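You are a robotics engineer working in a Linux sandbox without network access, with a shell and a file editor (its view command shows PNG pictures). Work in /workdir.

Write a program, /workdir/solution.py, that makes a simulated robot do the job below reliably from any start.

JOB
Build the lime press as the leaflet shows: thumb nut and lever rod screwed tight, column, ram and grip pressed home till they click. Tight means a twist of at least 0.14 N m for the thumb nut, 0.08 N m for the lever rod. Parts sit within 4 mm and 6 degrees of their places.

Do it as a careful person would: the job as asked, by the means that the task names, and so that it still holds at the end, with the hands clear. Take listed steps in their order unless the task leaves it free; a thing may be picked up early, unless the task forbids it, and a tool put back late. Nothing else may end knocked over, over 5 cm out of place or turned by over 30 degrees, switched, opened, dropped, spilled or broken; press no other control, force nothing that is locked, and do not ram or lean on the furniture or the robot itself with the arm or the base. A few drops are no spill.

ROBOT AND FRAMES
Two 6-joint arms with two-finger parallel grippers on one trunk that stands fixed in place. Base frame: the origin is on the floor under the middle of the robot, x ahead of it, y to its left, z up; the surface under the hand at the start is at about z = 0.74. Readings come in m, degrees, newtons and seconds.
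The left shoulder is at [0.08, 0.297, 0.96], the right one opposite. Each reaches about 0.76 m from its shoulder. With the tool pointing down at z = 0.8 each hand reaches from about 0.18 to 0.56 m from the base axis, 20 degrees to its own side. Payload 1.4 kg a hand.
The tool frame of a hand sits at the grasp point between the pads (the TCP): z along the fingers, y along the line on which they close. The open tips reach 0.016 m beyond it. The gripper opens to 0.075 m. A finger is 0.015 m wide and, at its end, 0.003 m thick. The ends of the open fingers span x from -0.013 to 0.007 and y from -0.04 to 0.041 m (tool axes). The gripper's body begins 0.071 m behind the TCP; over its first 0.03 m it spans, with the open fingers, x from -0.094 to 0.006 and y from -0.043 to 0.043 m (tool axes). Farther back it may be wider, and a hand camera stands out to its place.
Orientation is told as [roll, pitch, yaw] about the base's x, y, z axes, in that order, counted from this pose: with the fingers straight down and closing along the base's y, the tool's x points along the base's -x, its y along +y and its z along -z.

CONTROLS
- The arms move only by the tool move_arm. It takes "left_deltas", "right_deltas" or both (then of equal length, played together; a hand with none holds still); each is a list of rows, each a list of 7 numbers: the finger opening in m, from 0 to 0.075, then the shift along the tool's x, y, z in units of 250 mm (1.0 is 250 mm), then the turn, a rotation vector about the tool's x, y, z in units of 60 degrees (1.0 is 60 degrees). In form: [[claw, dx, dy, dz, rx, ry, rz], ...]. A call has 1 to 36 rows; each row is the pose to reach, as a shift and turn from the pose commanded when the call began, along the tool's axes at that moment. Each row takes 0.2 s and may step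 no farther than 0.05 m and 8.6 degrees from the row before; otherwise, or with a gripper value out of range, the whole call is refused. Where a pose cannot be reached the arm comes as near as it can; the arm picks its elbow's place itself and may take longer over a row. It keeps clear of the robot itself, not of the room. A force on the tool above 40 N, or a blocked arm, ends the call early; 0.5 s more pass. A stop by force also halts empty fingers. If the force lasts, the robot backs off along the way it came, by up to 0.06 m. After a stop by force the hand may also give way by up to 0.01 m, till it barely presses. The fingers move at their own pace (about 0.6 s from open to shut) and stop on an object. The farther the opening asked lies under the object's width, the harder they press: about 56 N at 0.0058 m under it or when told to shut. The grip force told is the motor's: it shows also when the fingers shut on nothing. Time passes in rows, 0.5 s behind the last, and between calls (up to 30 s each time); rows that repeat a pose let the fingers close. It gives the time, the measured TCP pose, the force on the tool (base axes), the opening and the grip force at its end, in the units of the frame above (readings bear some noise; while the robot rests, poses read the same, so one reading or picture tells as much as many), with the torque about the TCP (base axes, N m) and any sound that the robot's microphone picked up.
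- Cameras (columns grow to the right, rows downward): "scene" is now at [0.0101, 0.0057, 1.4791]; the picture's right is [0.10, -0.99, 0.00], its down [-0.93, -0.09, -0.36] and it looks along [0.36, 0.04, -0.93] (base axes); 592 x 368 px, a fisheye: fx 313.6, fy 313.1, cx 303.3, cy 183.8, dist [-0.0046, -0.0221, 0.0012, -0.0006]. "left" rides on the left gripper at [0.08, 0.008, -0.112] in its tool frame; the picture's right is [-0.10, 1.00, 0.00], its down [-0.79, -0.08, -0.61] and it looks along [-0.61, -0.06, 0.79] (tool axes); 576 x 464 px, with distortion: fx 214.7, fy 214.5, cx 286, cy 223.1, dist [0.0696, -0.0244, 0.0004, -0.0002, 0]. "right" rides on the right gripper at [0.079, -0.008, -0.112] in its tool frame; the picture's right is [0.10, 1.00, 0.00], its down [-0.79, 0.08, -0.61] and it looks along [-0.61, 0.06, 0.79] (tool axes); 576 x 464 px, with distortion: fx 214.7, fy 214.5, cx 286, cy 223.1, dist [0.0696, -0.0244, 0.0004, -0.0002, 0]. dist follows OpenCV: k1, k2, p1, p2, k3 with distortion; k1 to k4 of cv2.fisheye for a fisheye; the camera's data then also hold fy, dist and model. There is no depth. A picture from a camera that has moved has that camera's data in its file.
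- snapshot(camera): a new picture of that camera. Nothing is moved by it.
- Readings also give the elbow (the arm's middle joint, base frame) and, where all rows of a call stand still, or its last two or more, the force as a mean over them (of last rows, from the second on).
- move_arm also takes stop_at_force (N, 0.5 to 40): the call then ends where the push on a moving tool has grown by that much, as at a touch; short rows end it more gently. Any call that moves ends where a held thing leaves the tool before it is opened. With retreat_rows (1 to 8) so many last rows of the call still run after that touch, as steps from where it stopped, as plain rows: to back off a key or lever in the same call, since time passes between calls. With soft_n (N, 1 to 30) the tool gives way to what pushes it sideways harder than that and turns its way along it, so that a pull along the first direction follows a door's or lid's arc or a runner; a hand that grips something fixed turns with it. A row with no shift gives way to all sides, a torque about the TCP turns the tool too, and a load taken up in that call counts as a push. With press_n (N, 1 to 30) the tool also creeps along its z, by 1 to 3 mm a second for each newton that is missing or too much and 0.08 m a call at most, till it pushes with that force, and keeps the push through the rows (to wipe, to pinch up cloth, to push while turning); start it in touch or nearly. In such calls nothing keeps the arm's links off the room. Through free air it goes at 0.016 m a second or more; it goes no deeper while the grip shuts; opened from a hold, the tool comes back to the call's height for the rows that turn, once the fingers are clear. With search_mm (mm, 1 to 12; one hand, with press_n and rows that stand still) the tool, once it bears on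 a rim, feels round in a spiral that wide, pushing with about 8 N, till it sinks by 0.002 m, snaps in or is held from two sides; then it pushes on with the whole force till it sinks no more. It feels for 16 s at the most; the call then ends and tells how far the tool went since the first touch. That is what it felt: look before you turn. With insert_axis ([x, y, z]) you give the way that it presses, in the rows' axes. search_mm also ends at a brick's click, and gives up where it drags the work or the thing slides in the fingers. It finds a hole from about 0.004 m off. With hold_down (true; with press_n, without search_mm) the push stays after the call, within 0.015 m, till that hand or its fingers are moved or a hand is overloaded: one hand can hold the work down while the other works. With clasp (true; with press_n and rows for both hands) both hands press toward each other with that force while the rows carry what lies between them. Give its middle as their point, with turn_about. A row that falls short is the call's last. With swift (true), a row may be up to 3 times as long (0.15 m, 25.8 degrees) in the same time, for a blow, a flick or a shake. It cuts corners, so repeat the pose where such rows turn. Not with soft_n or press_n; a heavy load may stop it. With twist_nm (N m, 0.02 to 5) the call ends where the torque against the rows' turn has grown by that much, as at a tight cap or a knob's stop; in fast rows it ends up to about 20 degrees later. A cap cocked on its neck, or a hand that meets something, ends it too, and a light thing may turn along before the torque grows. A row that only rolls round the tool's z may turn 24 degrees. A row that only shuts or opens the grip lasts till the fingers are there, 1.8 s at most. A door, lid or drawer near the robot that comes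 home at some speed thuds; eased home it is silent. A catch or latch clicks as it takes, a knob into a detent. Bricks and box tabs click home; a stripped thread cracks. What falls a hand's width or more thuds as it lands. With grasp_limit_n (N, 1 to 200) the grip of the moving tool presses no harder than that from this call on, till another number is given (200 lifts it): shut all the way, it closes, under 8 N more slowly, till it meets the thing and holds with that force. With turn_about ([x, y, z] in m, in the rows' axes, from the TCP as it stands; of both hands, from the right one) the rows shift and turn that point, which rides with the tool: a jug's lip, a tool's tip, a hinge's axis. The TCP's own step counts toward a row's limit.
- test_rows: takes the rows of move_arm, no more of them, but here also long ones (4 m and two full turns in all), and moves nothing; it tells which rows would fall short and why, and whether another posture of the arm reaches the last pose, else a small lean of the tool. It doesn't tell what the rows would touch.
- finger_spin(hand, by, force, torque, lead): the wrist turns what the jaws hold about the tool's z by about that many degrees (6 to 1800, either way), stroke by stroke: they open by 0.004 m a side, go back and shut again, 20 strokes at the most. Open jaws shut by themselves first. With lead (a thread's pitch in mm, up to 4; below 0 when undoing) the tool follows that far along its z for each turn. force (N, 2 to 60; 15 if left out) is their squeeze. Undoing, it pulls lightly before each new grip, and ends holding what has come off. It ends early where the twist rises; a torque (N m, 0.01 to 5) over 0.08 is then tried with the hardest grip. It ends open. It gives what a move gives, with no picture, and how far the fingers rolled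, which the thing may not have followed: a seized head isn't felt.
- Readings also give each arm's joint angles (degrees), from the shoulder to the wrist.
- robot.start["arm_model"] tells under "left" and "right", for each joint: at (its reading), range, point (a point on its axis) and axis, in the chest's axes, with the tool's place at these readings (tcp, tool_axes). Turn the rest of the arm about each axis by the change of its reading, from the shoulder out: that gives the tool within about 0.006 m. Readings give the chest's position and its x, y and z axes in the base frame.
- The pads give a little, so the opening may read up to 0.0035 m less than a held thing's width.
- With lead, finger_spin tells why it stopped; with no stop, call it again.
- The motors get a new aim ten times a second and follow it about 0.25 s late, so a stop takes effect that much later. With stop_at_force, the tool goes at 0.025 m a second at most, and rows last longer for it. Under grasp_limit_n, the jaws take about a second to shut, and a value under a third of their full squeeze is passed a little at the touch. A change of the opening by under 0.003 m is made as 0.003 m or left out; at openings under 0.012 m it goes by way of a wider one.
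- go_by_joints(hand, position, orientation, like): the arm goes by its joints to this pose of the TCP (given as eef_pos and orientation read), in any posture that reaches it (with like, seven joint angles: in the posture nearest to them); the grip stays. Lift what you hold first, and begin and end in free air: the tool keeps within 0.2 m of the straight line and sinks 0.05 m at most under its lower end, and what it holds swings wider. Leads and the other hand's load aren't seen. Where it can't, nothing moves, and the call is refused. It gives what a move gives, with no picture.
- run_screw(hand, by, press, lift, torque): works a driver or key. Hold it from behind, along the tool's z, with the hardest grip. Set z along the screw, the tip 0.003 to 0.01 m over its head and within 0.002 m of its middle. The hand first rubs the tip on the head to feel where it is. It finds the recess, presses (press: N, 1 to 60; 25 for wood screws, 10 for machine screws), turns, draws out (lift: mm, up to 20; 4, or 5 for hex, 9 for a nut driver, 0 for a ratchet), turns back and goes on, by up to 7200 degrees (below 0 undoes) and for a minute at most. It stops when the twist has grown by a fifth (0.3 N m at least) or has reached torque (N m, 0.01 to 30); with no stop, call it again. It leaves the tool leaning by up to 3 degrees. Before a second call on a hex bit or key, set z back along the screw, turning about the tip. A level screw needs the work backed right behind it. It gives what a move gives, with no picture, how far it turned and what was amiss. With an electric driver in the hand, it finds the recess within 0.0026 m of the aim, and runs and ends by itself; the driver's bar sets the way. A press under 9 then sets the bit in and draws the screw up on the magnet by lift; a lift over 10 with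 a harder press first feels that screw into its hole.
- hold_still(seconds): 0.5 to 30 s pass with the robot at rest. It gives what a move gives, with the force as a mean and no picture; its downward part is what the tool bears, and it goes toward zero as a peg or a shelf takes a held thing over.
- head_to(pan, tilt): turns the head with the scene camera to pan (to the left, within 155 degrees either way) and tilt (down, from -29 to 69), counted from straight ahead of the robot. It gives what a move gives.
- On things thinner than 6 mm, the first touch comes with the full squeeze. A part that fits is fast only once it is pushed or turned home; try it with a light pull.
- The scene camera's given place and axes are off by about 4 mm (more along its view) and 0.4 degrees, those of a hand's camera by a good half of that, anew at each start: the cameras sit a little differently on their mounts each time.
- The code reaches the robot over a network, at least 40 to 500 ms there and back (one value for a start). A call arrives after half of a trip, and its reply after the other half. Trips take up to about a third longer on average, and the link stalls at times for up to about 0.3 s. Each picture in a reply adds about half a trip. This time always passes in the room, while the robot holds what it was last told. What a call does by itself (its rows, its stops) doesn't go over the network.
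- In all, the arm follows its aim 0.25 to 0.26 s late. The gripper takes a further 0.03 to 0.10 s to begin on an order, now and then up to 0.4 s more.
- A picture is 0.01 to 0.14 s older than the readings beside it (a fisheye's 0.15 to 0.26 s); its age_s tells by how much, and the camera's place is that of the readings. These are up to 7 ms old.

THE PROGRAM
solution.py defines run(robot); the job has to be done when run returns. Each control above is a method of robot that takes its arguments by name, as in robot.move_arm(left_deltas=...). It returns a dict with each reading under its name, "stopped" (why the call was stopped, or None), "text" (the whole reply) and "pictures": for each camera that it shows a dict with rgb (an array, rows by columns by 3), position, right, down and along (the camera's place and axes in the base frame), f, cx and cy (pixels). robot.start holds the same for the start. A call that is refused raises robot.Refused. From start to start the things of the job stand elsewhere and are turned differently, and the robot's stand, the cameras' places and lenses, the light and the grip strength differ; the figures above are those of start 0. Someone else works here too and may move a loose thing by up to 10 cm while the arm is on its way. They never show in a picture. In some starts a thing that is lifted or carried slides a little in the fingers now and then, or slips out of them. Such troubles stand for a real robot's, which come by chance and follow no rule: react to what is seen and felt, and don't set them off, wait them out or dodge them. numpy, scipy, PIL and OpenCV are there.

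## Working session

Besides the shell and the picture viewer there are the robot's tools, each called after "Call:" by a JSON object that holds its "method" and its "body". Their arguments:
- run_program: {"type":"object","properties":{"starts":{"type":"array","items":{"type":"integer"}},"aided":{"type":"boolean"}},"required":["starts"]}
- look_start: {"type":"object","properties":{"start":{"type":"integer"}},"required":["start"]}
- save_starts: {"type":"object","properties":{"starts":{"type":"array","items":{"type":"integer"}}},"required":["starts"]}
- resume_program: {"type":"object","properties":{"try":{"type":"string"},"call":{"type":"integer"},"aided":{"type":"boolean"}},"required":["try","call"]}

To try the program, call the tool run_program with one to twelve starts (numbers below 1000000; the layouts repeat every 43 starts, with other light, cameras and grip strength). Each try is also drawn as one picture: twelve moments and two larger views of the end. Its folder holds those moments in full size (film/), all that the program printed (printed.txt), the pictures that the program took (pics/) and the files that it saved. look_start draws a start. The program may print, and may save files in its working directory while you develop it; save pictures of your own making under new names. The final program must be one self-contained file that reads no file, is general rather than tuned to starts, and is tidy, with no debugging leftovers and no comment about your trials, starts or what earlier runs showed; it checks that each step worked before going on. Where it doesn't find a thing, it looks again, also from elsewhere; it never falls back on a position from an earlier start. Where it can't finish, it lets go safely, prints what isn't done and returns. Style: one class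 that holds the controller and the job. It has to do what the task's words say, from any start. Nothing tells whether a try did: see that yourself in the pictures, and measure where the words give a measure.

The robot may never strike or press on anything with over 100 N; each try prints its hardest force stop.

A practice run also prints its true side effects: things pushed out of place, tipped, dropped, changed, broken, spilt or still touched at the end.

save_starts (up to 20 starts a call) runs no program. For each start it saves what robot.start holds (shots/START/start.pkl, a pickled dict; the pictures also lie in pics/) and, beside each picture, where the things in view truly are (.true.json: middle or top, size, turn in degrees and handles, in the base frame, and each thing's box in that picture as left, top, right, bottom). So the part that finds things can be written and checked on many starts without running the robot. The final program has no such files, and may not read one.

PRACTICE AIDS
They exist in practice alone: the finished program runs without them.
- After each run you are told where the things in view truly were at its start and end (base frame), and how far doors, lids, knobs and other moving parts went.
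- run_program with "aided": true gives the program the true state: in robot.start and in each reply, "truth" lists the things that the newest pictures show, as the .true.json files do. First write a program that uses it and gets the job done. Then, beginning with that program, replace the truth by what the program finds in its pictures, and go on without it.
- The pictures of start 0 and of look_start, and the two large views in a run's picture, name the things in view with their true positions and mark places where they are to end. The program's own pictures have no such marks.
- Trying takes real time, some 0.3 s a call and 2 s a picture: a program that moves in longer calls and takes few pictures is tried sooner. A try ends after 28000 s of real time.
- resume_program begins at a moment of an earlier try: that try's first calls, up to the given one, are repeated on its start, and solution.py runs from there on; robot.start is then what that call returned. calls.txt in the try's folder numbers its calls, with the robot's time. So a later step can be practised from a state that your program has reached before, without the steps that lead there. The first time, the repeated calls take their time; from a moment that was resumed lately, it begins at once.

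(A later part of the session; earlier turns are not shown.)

View /workdir/tmp/a.png

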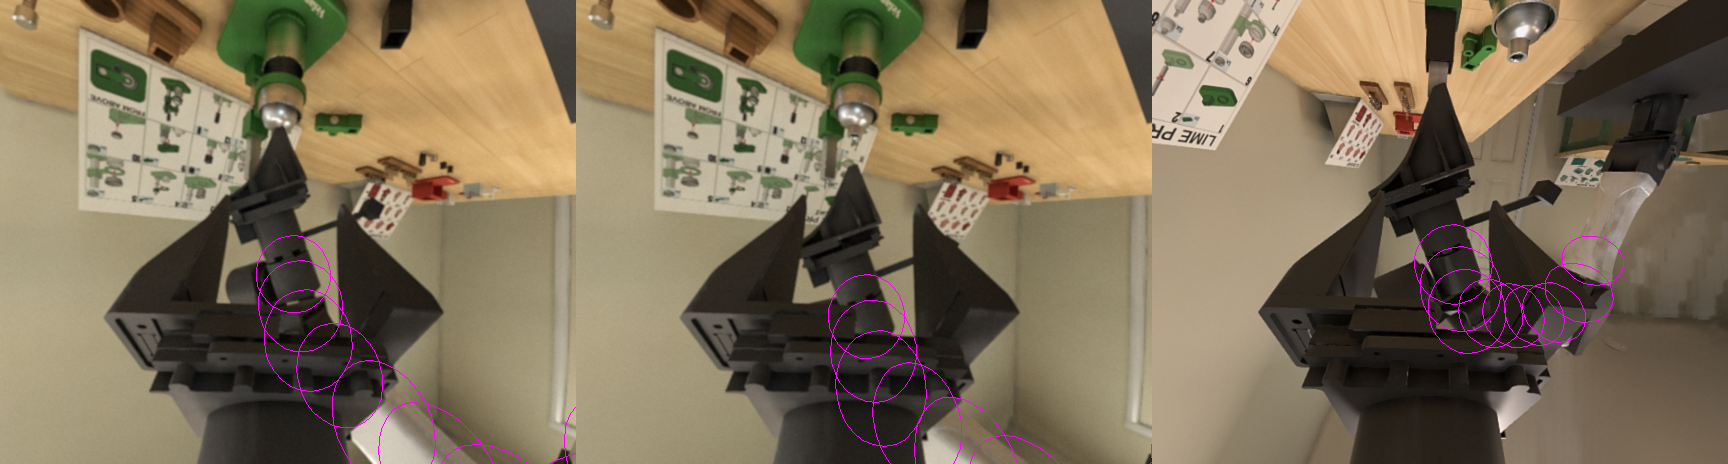

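```bash
cd /workdir; wc -l src/*.py; cat src/a_geo.py src/b_shapes.py
```

```text
   181 src/a_geo.py
   275 src/b_shapes.py
   295 src/c_vision.py
   499 src/d_job.py
   186 src/e_find.py
   616 src/e_job.py
     4 src/z_run.py
  2056 total
"""Builds the lime press with two soft arms, guided by the head and hand cameras.

Poses are 4 x 4 matrices in metres; shapes are written in millimetres. A part's
origin is the middle of its underside, and its x points from the cup to the column.
"""
import contextlib
import functools
import itertools
import re
from types import SimpleNamespace as Record

import cv2
import numpy as np
from scipy.linalg import block_diag
from scipy.ndimage import binary_fill_holes, gaussian_filter1d, maximum_filter1d, uniform_filter1d
from scipy.spatial import ConvexHull, cKDTree
from scipy.spatial.transform import Rotation

MM = 0.001
DEG = np.pi / 180
TABLE = 0.74
UP = np.array([0.0, 0.0, 1.0])
HANDS = ("left", "right")


# ------------------------------------------------------------------ poses

def rotation(v):
    """Matrix of a rotation vector."""
    return cv2.Rodrigues(np.array(v, float))[0]


def pose(xyz=(0, 0, 0), rot=None):
    T = np.eye(4)
    T[:3, 3] = xyz
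    if rot is not None:
        T[:3, :3] = rot
    return T


def upright(x, y, z, yaw=0.0):
    return pose((x, y, z), rotation((0, 0, yaw)))


def twist(v):
    return pose(v[:3], rotation(v[3:]))


def untwist(T):
    return np.r_[T[:3, 3], Rotation.from_matrix(T[:3, :3]).as_rotvec()]


def inv(T):
    return pose(-T[:3, :3].T @ T[:3, 3], T[:3, :3].T)


def apply(T, points):
    return np.asarray(points) @ T[:3, :3].T + T[:3, 3]


def shifted(T, step):
    return pose(T[:3, 3] + step, T[:3, :3])


def adjoint(T):
    """Carries a twist from the frame of T into the frame that T is given in."""
    R = T[:3, :3]
    return np.block([[R, np.cross(T[:3, 3], R.T).T], [np.zeros((3, 3)), R]])


def yaw_of(T):
    return np.arctan2(T[1, 0] - T[0, 1], T[0, 0] + T[1, 1])


def tilt_of(T):
    return np.arccos(np.clip(T[2, 2], -1, 1))


def level(T):
    return upright(*T[:3, 3], yaw_of(T))


def wrap(angle, period=2 * np.pi):
    return (angle + period / 2) % period - period / 2


def norm(v):
    return np.linalg.norm(v, axis=-1)


def spread(mm, deg):
    """Covariance of a twist from its standard deviations."""
    return np.diag(np.r_[np.ones(3) * mm * MM, np.ones(3) * deg * DEG] ** 2)


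def carried(cov, T):
    """A covariance of twists of the frame T, in the frame that T is given in."""
    return adjoint(T) @ cov @ adjoint(T).T


def nudged(T, frame, step):
    """A pose moved along with a twist of another frame."""
    return twist(untwist(frame @ twist(step) @ inv(frame) @ T))


def tool_pose(point, azimuth, pitch):
    """The tool at a point, leaning by pitch from straight down toward azimuth."""
    return pose(point, rotation((0, 0, azimuth)) @ rotation((0, np.pi - pitch, 0)))


# ------------------------------------------------------------------ the arm

AXES = (2, 1, 1, 1, 0, 2)
LINKS = np.array([(20, 0, 0), (0, 0, 264), (-60, 0, 245), (0, 0, 74), (0, 0, 0), (44, 0, 166.3)]) * MM
LOW = np.array([-145, -88, 2, -88, -88, -118]) * DEG
HIGH = np.array([145, 118, 175, 88, 88, 118]) * DEG
STIFFNESS = np.array([80.0, 80, 80, 10, 10, 10])
MASSES = np.array([0.0, 1.2, 1.0, 0.5, 0.4, 0.6])


def chain(q):
    """Frames of the six joints and of the tool, seen from the shoulder; q may hold many postures."""
    q = np.asarray(q)
    frames = np.zeros(q.shape[:-1] + (7, 4, 4))
    T = np.eye(4)
    for j, axis in enumerate(AXES):
        a, b = (axis + 1) % 3, (axis + 2) % 3
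        turn = np.zeros(q.shape[:-1] + (4, 4)) + np.eye(4)
        turn[..., a, a] = turn[..., b, b] = np.cos(q[..., j])
        turn[..., b, a] = np.sin(q[..., j])
        turn[..., a, b] = -turn[..., b, a]
        frames[..., j, :, :] = T = T @ turn
        T = T @ pose(LINKS[j])
    frames[..., 6, :, :] = T
    return frames


def joint_axes(frames):
    return np.stack([frames[..., j, :3, axis] for j, axis in enumerate(AXES)], -2)


def jacobian(q):
    frames = chain(q)
    axes = joint_axes(frames)
    return np.vstack([np.cross(axes, frames[6, :3, 3] - frames[:6, :3, 3]).T, axes.T])


def weight_torque(q):
    """What the arm's own weight does to each joint."""
    frames = chain(q)
    points = frames[..., :3, 3]
    middles = (points[..., :6, :] + points[..., 1:, :]) / 2
    beyond = np.triu(np.ones((6, 6))) * MASSES
    lever = beyond @ middles - beyond.sum(1)[:, None] * points[..., :6, :]
    return (np.cross(lever, -9.81 * UP) * joint_axes(frames)).sum(-1)


def posture(T):
    """Joint angles (elbow up) for tool poses seen from the shoulder; NaN where out of reach."""
    R = T[..., :3, :3]
    wrist = T[..., :3, 3] - R @ LINKS[5]
    swing = np.arctan2(wrist[..., 1], wrist[..., 0])
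    c, s = np.cos(swing)[..., None], np.sin(swing)[..., None]
    out, across = c * R[..., 0, :] + s * R[..., 1, :], c * R[..., 1, :] - s * R[..., 0, :]
    lean = np.pi + np.arctan2(-out[..., 2], -R[..., 2, 2])
    x = norm(wrist[..., :2]) - LINKS[0, 0] - LINKS[3, 2] * np.sin(lean)
    z = wrist[..., 2] - LINKS[3, 2] * np.cos(lean)
    upper, fore = norm(LINKS[1]), norm(LINKS[2])
    cosine = (x * x + z * z - upper ** 2 - fore ** 2) / (2 * upper * fore)
    bend = np.arccos(np.where(np.abs(cosine) <= 1, cosine, np.nan))
    shoulder = np.arctan2(x, z) - np.arctan2(fore * np.sin(bend), upper + fore * np.cos(bend))
    elbow = bend - np.arctan2(LINKS[2, 0], LINKS[2, 2])
    return np.stack([swing, shoulder, elbow, lean - shoulder - elbow,
                     -np.arcsin(np.clip(across[..., 2], -1, 1)), np.arctan2(across[..., 0], across[..., 1])], -1)


def leeway(q):
    """Angle left to the nearest joint end, a stretched elbow or a wrist over the shoulder."""
    room = np.minimum(q - LOW, HIGH - q).min(-1)
    wrist = norm(chain(np.nan_to_num(q))[..., 5, :2, 3])
    return np.nan_to_num(np.minimum(np.minimum(room, q[..., 2] - 24 * DEG), (wrist - 0.07) * 5), nan=-1)


# ------------------------------------------------------------------ shapes
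# An edge is sampled as rows of point and direction. A solid is a box or a cone:
# (is round, x, y, half length, half width, bottom, top, narrowing per height).

def line(a, b):
    a, b = np.array(a, float), np.array(b, float)
    count = max(2, int(norm(b - a) / 2) - 1)
    steps = np.arange(1, count + 1)[:, None] / (count + 1)
    return np.hstack([a + steps * (b - a), np.tile((b - a) / norm(b - a), (count, 1))])


def circle(r, z, x=0, y=0, first=0, last=360):
    count = max(4, int((last - first) * DEG * r / 2))
    a = (first + (last - first) * (np.arange(count) + 0.5) / count) * DEG
    return np.stack([x + r * np.cos(a), y + r * np.sin(a), z + 0 * a, -np.sin(a), np.cos(a), 0 * a], 1)


def rectangle(hx, hy, z, x=0, y=0, r=0):
    edges = [line((x + s * (hx - r), y + s * hy, z), (x - s * (hx - r), y + s * hy, z)) for s in (1, -1)]
    edges += [line((x + s * hx, y - s * (hy - r), z), (x + s * hx, y + s * (hy - r), z)) for s in (1, -1)]
    if r:
        edges += [circle(r, z, x + a * (hx - r), y + b * (hy - r), 90 * k, 90 * k + 90)
                  for k, (a, b) in enumerate(((1, 1), (-1, 1), (-1, -1), (1, -1)))]
    return np.vstack(edges)


def square(half, z, x=0, y=0):
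    return rectangle(half, half, z, x, y)


def corners(half, z0, z1, x=0, top=None):
    top = top or half
    return np.vstack([line((x + a * half, b * half, z0), (x + a * top, b * top, z1))
                      for a in (-1, 1) for b in (-1, 1)])


def box(hx, hy, z0, z1, x=0, y=0, taper=0):
    return (0, x, y, hx, hy, z0, z1, taper / (z1 - z0))


def cone(r0, r1, z0, z1, x=0, y=0):
    return (1, x, y, r0, r0, z0, z1, (r0 - r1) / (z1 - z0))


def turned(*profile):
    """Cones along a profile of (radius, height)."""
    return [cone(r0, r1, z0, z1) for (r0, z0), (r1, z1) in zip(profile, profile[1:]) if z1 > z0]


def shape(solids, edges=(), fillet=None):
    """A fillet is (centre line, radius) of a rounded upper edge, which shows only as an outline."""
    solids = np.array(solids, float) * [1, MM, MM, MM, MM, MM, MM, 1]
    low = np.c_[solids[:, 1:3] - solids[:, 3:5], solids[:, 5]].min(0)
    high = np.c_[solids[:, 1:3] + solids[:, 3:5], solids[:, 6]].max(0)
    return Record(solids=solids, edges=np.vstack([np.zeros((0, 6)), *edges]) * [MM, MM, MM, 1, 1, 1], fillet=fillet,
                  middle=(low + high) / 2, size=high - low, skin=skin(solids), hulls=[skin([s]) for s in solids])


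def skin(solids):
    """Points on the surface of solids."""
    points = []
    for is_round, x, y, hx, hy, z0, z1, taper in solids:
        for z in np.linspace(z0, z1, 2 + int((z1 - z0) / 0.02)):
            less = taper * (z - z0)
            count = 8 + 8 * int(max(hx, hy) / 0.016)
            a = np.arange(count) * 2 * np.pi / count
            ring = np.c_[np.cos(a), np.sin(a)]
            ring = ring if is_round else ring / np.abs(ring).max(1)[:, None]
            points.append(np.c_[ring * (hx - less, hy - less) + (x, y), np.full(count, z)])
    return np.vstack(points)


def distance(solids, points):
    """Distance of points from the nearest solid, negative inside."""
    is_round, x, y, hx, hy, z0, z1, taper = solids.T
    dx, dy, z = np.abs(points[..., :1] - x), np.abs(points[..., 1:2] - y), points[..., 2:]
    less = taper * (np.clip(z, z0, z1) - z0)
    a = np.where(is_round, np.hypot(dx, dy), dx) - hx + less
    b = np.where(is_round, -1, dy - hy + less)
    c = np.maximum(z0 - z, z - z1)
    outside = np.sqrt(np.maximum(a, 0) ** 2 + np.maximum(b, 0) ** 2 + np.maximum(c, 0) ** 2)
    return (outside + np.minimum(np.maximum(np.maximum(a, b), c), 0)).min(-1)


def least_gap(centres, radii, bodies):
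    """The distance, up to 5 cm, of each row of balls from the nearest of the (shape, pose) bodies."""
    gaps = np.full(centres.shape[:2], 0.05)
    radii = np.broadcast_to(radii, gaps.shape)
    for form, T in bodies:
        local = apply(inv(T), centres)
        near = norm(np.maximum(np.abs(local - form.middle) - form.size / 2, 0)) - radii < 0.05
        if near.any():
            gaps[near] = np.minimum(gaps[near], distance(form.solids, local[near]) - radii[near])
    return gaps.min(1)


def hidden(solids, points, eye, grow=-0.25 * MM):
    """Which points have a solid between them and the eye."""
    ray = eye - points + 1e-12
    result = np.zeros(len(points), bool)
    for is_round, x, y, hx, hy, z0, z1, taper in solids:
        a, b = (z0 - grow - points[:, 2]) / ray[:, 2], (z1 + grow - points[:, 2]) / ray[:, 2]
        enter, leave = np.maximum(np.minimum(a, b), 0), np.minimum(np.maximum(a, b), 1)
        px, py = points[:, 0] - x, points[:, 1] - y
        less, rate = taper * (points[:, 2] - z0) - grow, taper * ray[:, 2]
        if is_round:
            r = hx - less
            A = ray[:, 0] ** 2 + ray[:, 1] ** 2 - rate ** 2 + 1e-15
            B = px * ray[:, 0] + py * ray[:, 1] + r * rate
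            t = np.array([enter, leave, np.clip(-B / A, enter, np.maximum(enter, leave))])
            result |= (enter < leave) & (((A * t + 2 * B) * t + px ** 2 + py ** 2 - r ** 2).min(0) < 0)
            continue
        for p, d, half in ((px, ray[:, 0], hx), (-px, -ray[:, 0], hx), (py, ray[:, 1], hy), (-py, -ray[:, 1], hy)):
            t = (half - less - p) / (d + rate)
            leave = np.where(d + rate > 0, np.minimum(leave, t), leave)
            enter = np.where(d + rate < 0, np.maximum(enter, t), enter)
        result |= enter < leave
    return result


def contours(form, eye):
    """The edges of a shape and its outlines from this eye, without those that it hides itself."""
    edges = [form.edges]
    for is_round, x, y, r, _, z0, z1, taper in form.solids:
        cosine = (r - taper * (eye[2] - z0)) / (np.hypot(eye[0] - x, eye[1] - y) + 1e-9)
        if is_round and abs(cosine) < 1 and z1 - z0 > 2.5 * MM:
            for a in np.arctan2(eye[1] - y, eye[0] - x) + np.array([-1, 1]) * np.arccos(cosine):
                ends = [((x + radius * np.cos(a)) / MM, (y + radius * np.sin(a)) / MM, z / MM)
                        for radius, z in ((r, z0), (r - taper * (z1 - z0), z1))]
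                edges.append(line(*ends) * [MM, MM, MM, 1, 1, 1])
    if form.fillet:
        middle, along = form.fillet[0][:, :3] * MM, form.fillet[0][:, 3:]
        normal = np.cross(along, eye - middle)
        normal *= np.sign(normal[:, 2:]) / norm(normal)[:, None]
        outward = (normal * np.cross(along, UP)).sum(1) > 0
        edges.append(np.hstack([middle + form.fillet[1] * MM * normal, along])[outward])
    edges = np.vstack(edges)
    return edges[~hidden(form.solids, edges[:, :3], eye)]


def laid(form, down):
    """The pose over the origin in which a shape touches the table with this direction of its own downward."""
    T = pose(rot=rotation((0, np.arctan2(norm(down[:2]), -down[2]), 0)))
    T = T @ upright(0, 0, 0, -np.arctan2(down[1], down[0] + 1e-6))
    return shifted(T, [*-apply(T, form.middle)[:2], TABLE - apply(T, form.skin)[:, 2].min()])


def resting_poses(form, symmetry):
    """The ways in which a shape can lie on the table over the origin, upright first."""
    faces = ConvexHull(form.skin - form.skin.mean(0)).equations
    stable = faces[(-faces[:, 3:] * faces[:, :3] @ faces[:, :3].T + faces[:, 3]).max(1) < 0.01 * MM]
    downs = [-UP]
    for down in stable[np.argsort(-stable[:, 3]), :3]:
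        down = down if symmetry == 1 else np.array([norm(down[:2]), 0, down[2]])
        if all(norm(down - other) > 0.35 for other in downs):
            downs.append(down)
    return [laid(form, down) for down in downs]


SHAPES = {
    "base": shape(
        [box(59, 63, 0, 19), box(83, 39, 0, 19), box(77, 57, 0, 19), box(18.5, 18.5, 20, 47.2, 50, taper=2.7),
         cone(28.4, 28.4, 20, 26.2, -25)],
        [square(18.5, 20, 50), square(15.8, 47.6, 50), square(9.6, 47.3, 50), corners(18.5, 20, 47.6, 50, 15.8),
         circle(28.4, 26.2, -25), circle(25, 26.2, -25), circle(28.4, 20, -25)],
        fillet=(rectangle(80.9, 60.9, 16.5, r=22.5), 3.5)),
    "holder": shape(
        [box(105, 34, 0, 14), box(14.8, 14.8, 14, 54, -72), cone(22, 22, 14, 36, -6),
         cone(9.7, 9.7, 14, 40, 48), cone(9.7, 9.7, 14, 36, 88)],
        [rectangle(108, 36, 14, r=8), rectangle(108, 36, 0, r=8), square(14.8, 54, -72), square(14.8, 14, -72),
         corners(14.8, 14, 54, -72), circle(22, 14, -6), circle(9.7, 40, 48), circle(9.7, 14, 48),
         circle(9.7, 36, 88), circle(9.7, 14, 88)]),
    "leaflet": shape([box(1, 212, 0, 302), box(30, 212, 30, 302, 30)]),
    "column": shape(
        [box(9, 9, 0, 184), box(13, 13, 72, 80), cone(4, 4, 184, 198)],
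        [corners(9, 2, 72), corners(9, 80, 182), square(9, 1), square(13, 72), square(13, 80), corners(13, 72, 80),
         square(9, 183), circle(3.3, 198)]),
    "cup": shape(
        turned((24, 0), (25.7, 54)),
        [circle(25.7, 53.9), circle(24, 0.1)]),
    "ring arm": shape(
        [box(16, 16, 0, 34), box(15, 11, 0, 9, -30), cone(33, 33, 0, 9, -75)],
        [square(16, 34), square(16, 0), square(9.5, 34), corners(16, 0, 34), circle(26.6, 9, -75)]
        + [circle(33, z, -75, 0, 20, 340) for z in (0, 9)]
        + [line((-44, y, z), (-16, y, z)) for y in (-11, 11) for z in (0, 9)]),
    "funnel": shape(
        turned((4.8, 0), (4.8, 7.2), (25, 17.1), (25, 28), (28.1, 28), (28.1, 40)),
        [circle(27.5, 40), circle(28.1, 28), circle(25, 17.1), circle(4.8, 0)]),
    "strainer": shape(
        turned((25, 0), (25, 5.5), (28.4, 5.5), (28.4, 17), (11.5, 17), (3, 25)),
        [circle(28, 17), circle(28.4, 5.5), circle(25, 0)]),
    "dome": shape(
        turned((22.8, 0), (23.2, 10), (22.4, 18), (18.6, 24), (13.5, 28.5), (9.4, 28.5), (9.4, 40)),
        [circle(22.8, 0), circle(9.3, 40), circle(6.4, 40), circle(9.4, 28.6)]),
    "sleeve": shape(
        [box(13, 13, 0, 38)],
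        [square(13, 38), square(13, 0), square(10, 38), corners(13, 0, 38)]),
    "gear head": shape(
        [box(15.7, 15.7, 0, 32), box(30, 12.7, 2.3, 31, -45), cone(14, 14, 0, 32, -75),
         box(12, 12, 2.7, 10.2, -40, -26), cone(11, 11, 10.2, 30, -40, -26), box(7, 2, 9, 23, -45, 15)],
        [square(15.7, 32), square(15.7, 0), square(9.3, 32), corners(15.7, 0, 32), circle(5, 31, -75),
         circle(11, 30, -40, -26), circle(4.5, 29, -40, -26), square(12, 2.7, -40, -26), square(12, 10.2, -40, -26)]
        + [circle(14, z, -75, 0, 65, 295) for z in (0, 32)] + [circle(9, 17, -45, 16)[:, [0, 2, 1, 3, 5, 4]]]
        + [line((-69, y, z), (-16, y, z)) for y in (-12.7, 12.7) for z in (2.3, 31)]),
    "nut": shape(
        turned((9.1, 0), (9.1, 3.6), (13.5, 3.6), (13.5, 14.8), (11.1, 17.4)),
        [circle(4.8, 0), circle(9.1, 0), circle(13.5, 3.6), circle(13.5, 14.8), circle(11.1, 17.4)]),
    "ram": shape(
        turned((4.9, 0), (4.9, 72.2), (8.9, 72.2), (8.9, 83.8), (6.9, 86)),
        [circle(8.9, 72.2), circle(8.9, 83.8), circle(6.9, 86), circle(3.6, 0)]),
    "rod": shape(
        turned((4, 0), (4, 26), (8, 26), (8, 56), (4.8, 56), (4.8, 96), (3.2, 98)),
        [circle(8, 26), circle(8, 56), circle(3.2, 98), circle(3.2, 0)]),
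    "grip": shape(
        turned((10.7, 0), (12.3, 49.2), (6.9, 53.9)),
        [circle(10.3, 0), circle(6.9, 53.9)]),
}

# A finger in slices across the tool's z: (z, least x, thickness); its flat side lies at x = 6.
FINGER = np.array([(16, -5, 3.5), (8, -10, 5.2), (0, -17, 6.5), (-10, -26.4, 8.5), (-20, -36, 12.8),
                   (-30, -49, 16.9), (-38, -62, 21), (-45, -110, 25), (-58, -110, 25)]) * MM
# The arm as balls: (joint, place in its frame, radius).
LINK_BALLS = np.array([(1, 0, 0, 200, 45), (2, 0, 0, 0, 52), (2, -45, 0, 50, 48), (2, -55, 0, 100, 45),
                       (2, -60, 0, 150, 45), (2, -60, 0, 200, 45), (3, 0, 0, 0, 52), (3, 0, 0, 37, 52),
                       (4, 0, 0, 0, 48)])
HAND_BOXES = np.array([[(-96, -44, -100), (6, 44, -64)], [(-75, -31, -195), (-13, 31, -100)]]) * MM


def finger_outline(opening):
    """The fingertips as the hand's own camera sees them, in the tool frame."""
    edges = []
    for side in (-1, 1):
        y = side * opening / 2 / MM
        outer = [(6, y + side * thick, z) for z, _, thick in FINGER[:6] / MM]
        inner = [(least, y + side * max(0, -z) * 0.075, z) for z, least, _ in FINGER[:5] / MM]
        edges += [line(a, b) for path in (outer, inner) for a, b in zip(path, path[1:])]
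        edges.append(line((6, y, 17.9), (6, y + 3 * side, 17.9)))
    return shape([box(31, 31, -195, -100, -44)], edges)


def finger_slices(opening):
    """Corner points of both fingers, by finger and slice."""
    return np.array([[[(x, side * (opening / 2 + t), z) for x in (least, 6 * MM) for t in (0, thick)]
                      for z, least, thick in FINGER] for side in (-1, 1)])


@functools.lru_cache(None)
def hand_balls(opening):
    """The hand as balls (x, y, z, radius) in the tool frame."""
    balls = []
    for side, z in itertools.product((-1, 1), np.r_[15, 10, 5, 0, -6, -12, -19, -26, -33, -40, -51] * MM):
        least, thick = (np.interp(-z, -FINGER[:, 0], FINGER[:, k]) for k in (1, 2))
        r = min(thick / 2, 7 * MM)
        for x in np.linspace(least + r, 6 * MM - r, 2 + int(-least / (r + 8 * MM))):
            balls += [(x, side * (opening / 2 + y), z, r) for y in {r, thick - r}]
    for x, y in itertools.product(np.linspace(-79, -9, 5), np.linspace(-27, 27, 4)):
        balls.append((x * MM, y * MM, -0.081, 0.019))
    balls += [(-0.044, 0, z, 0.034) for z in (-0.11, -0.14, -0.17)]
    balls += [(x, 0, -0.12, 0.008) for x in np.arange(0, 0.07, 0.012)] + [(0.088, 0, -0.12, 0.022)]
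    return np.array(balls)


def fits_in_hand(form, tool, opening):
    """Whether the hand, with the tool at this pose in a shape's frame, stays outside it."""
    hand = hand_balls(round(opening, 3))
    return (distance(form.solids, apply(tool, hand[:, :3])) - hand[:, 3]).min() > -0.5 * MM


def is_pinched(form, T, opening):
    """Whether a shape at this pose in the tool frame still lies against the pads."""
    pad = [(x, opening / 2, z) for z in np.arange(-20, 19, 2) * MM
           for x in np.arange(np.interp(-z, -FINGER[:, 0], FINGER[:, 1]), 6.1 * MM, 2 * MM)]
    return distance(form.solids, apply(inv(T), pad)).min() < 2.5 * MM
```

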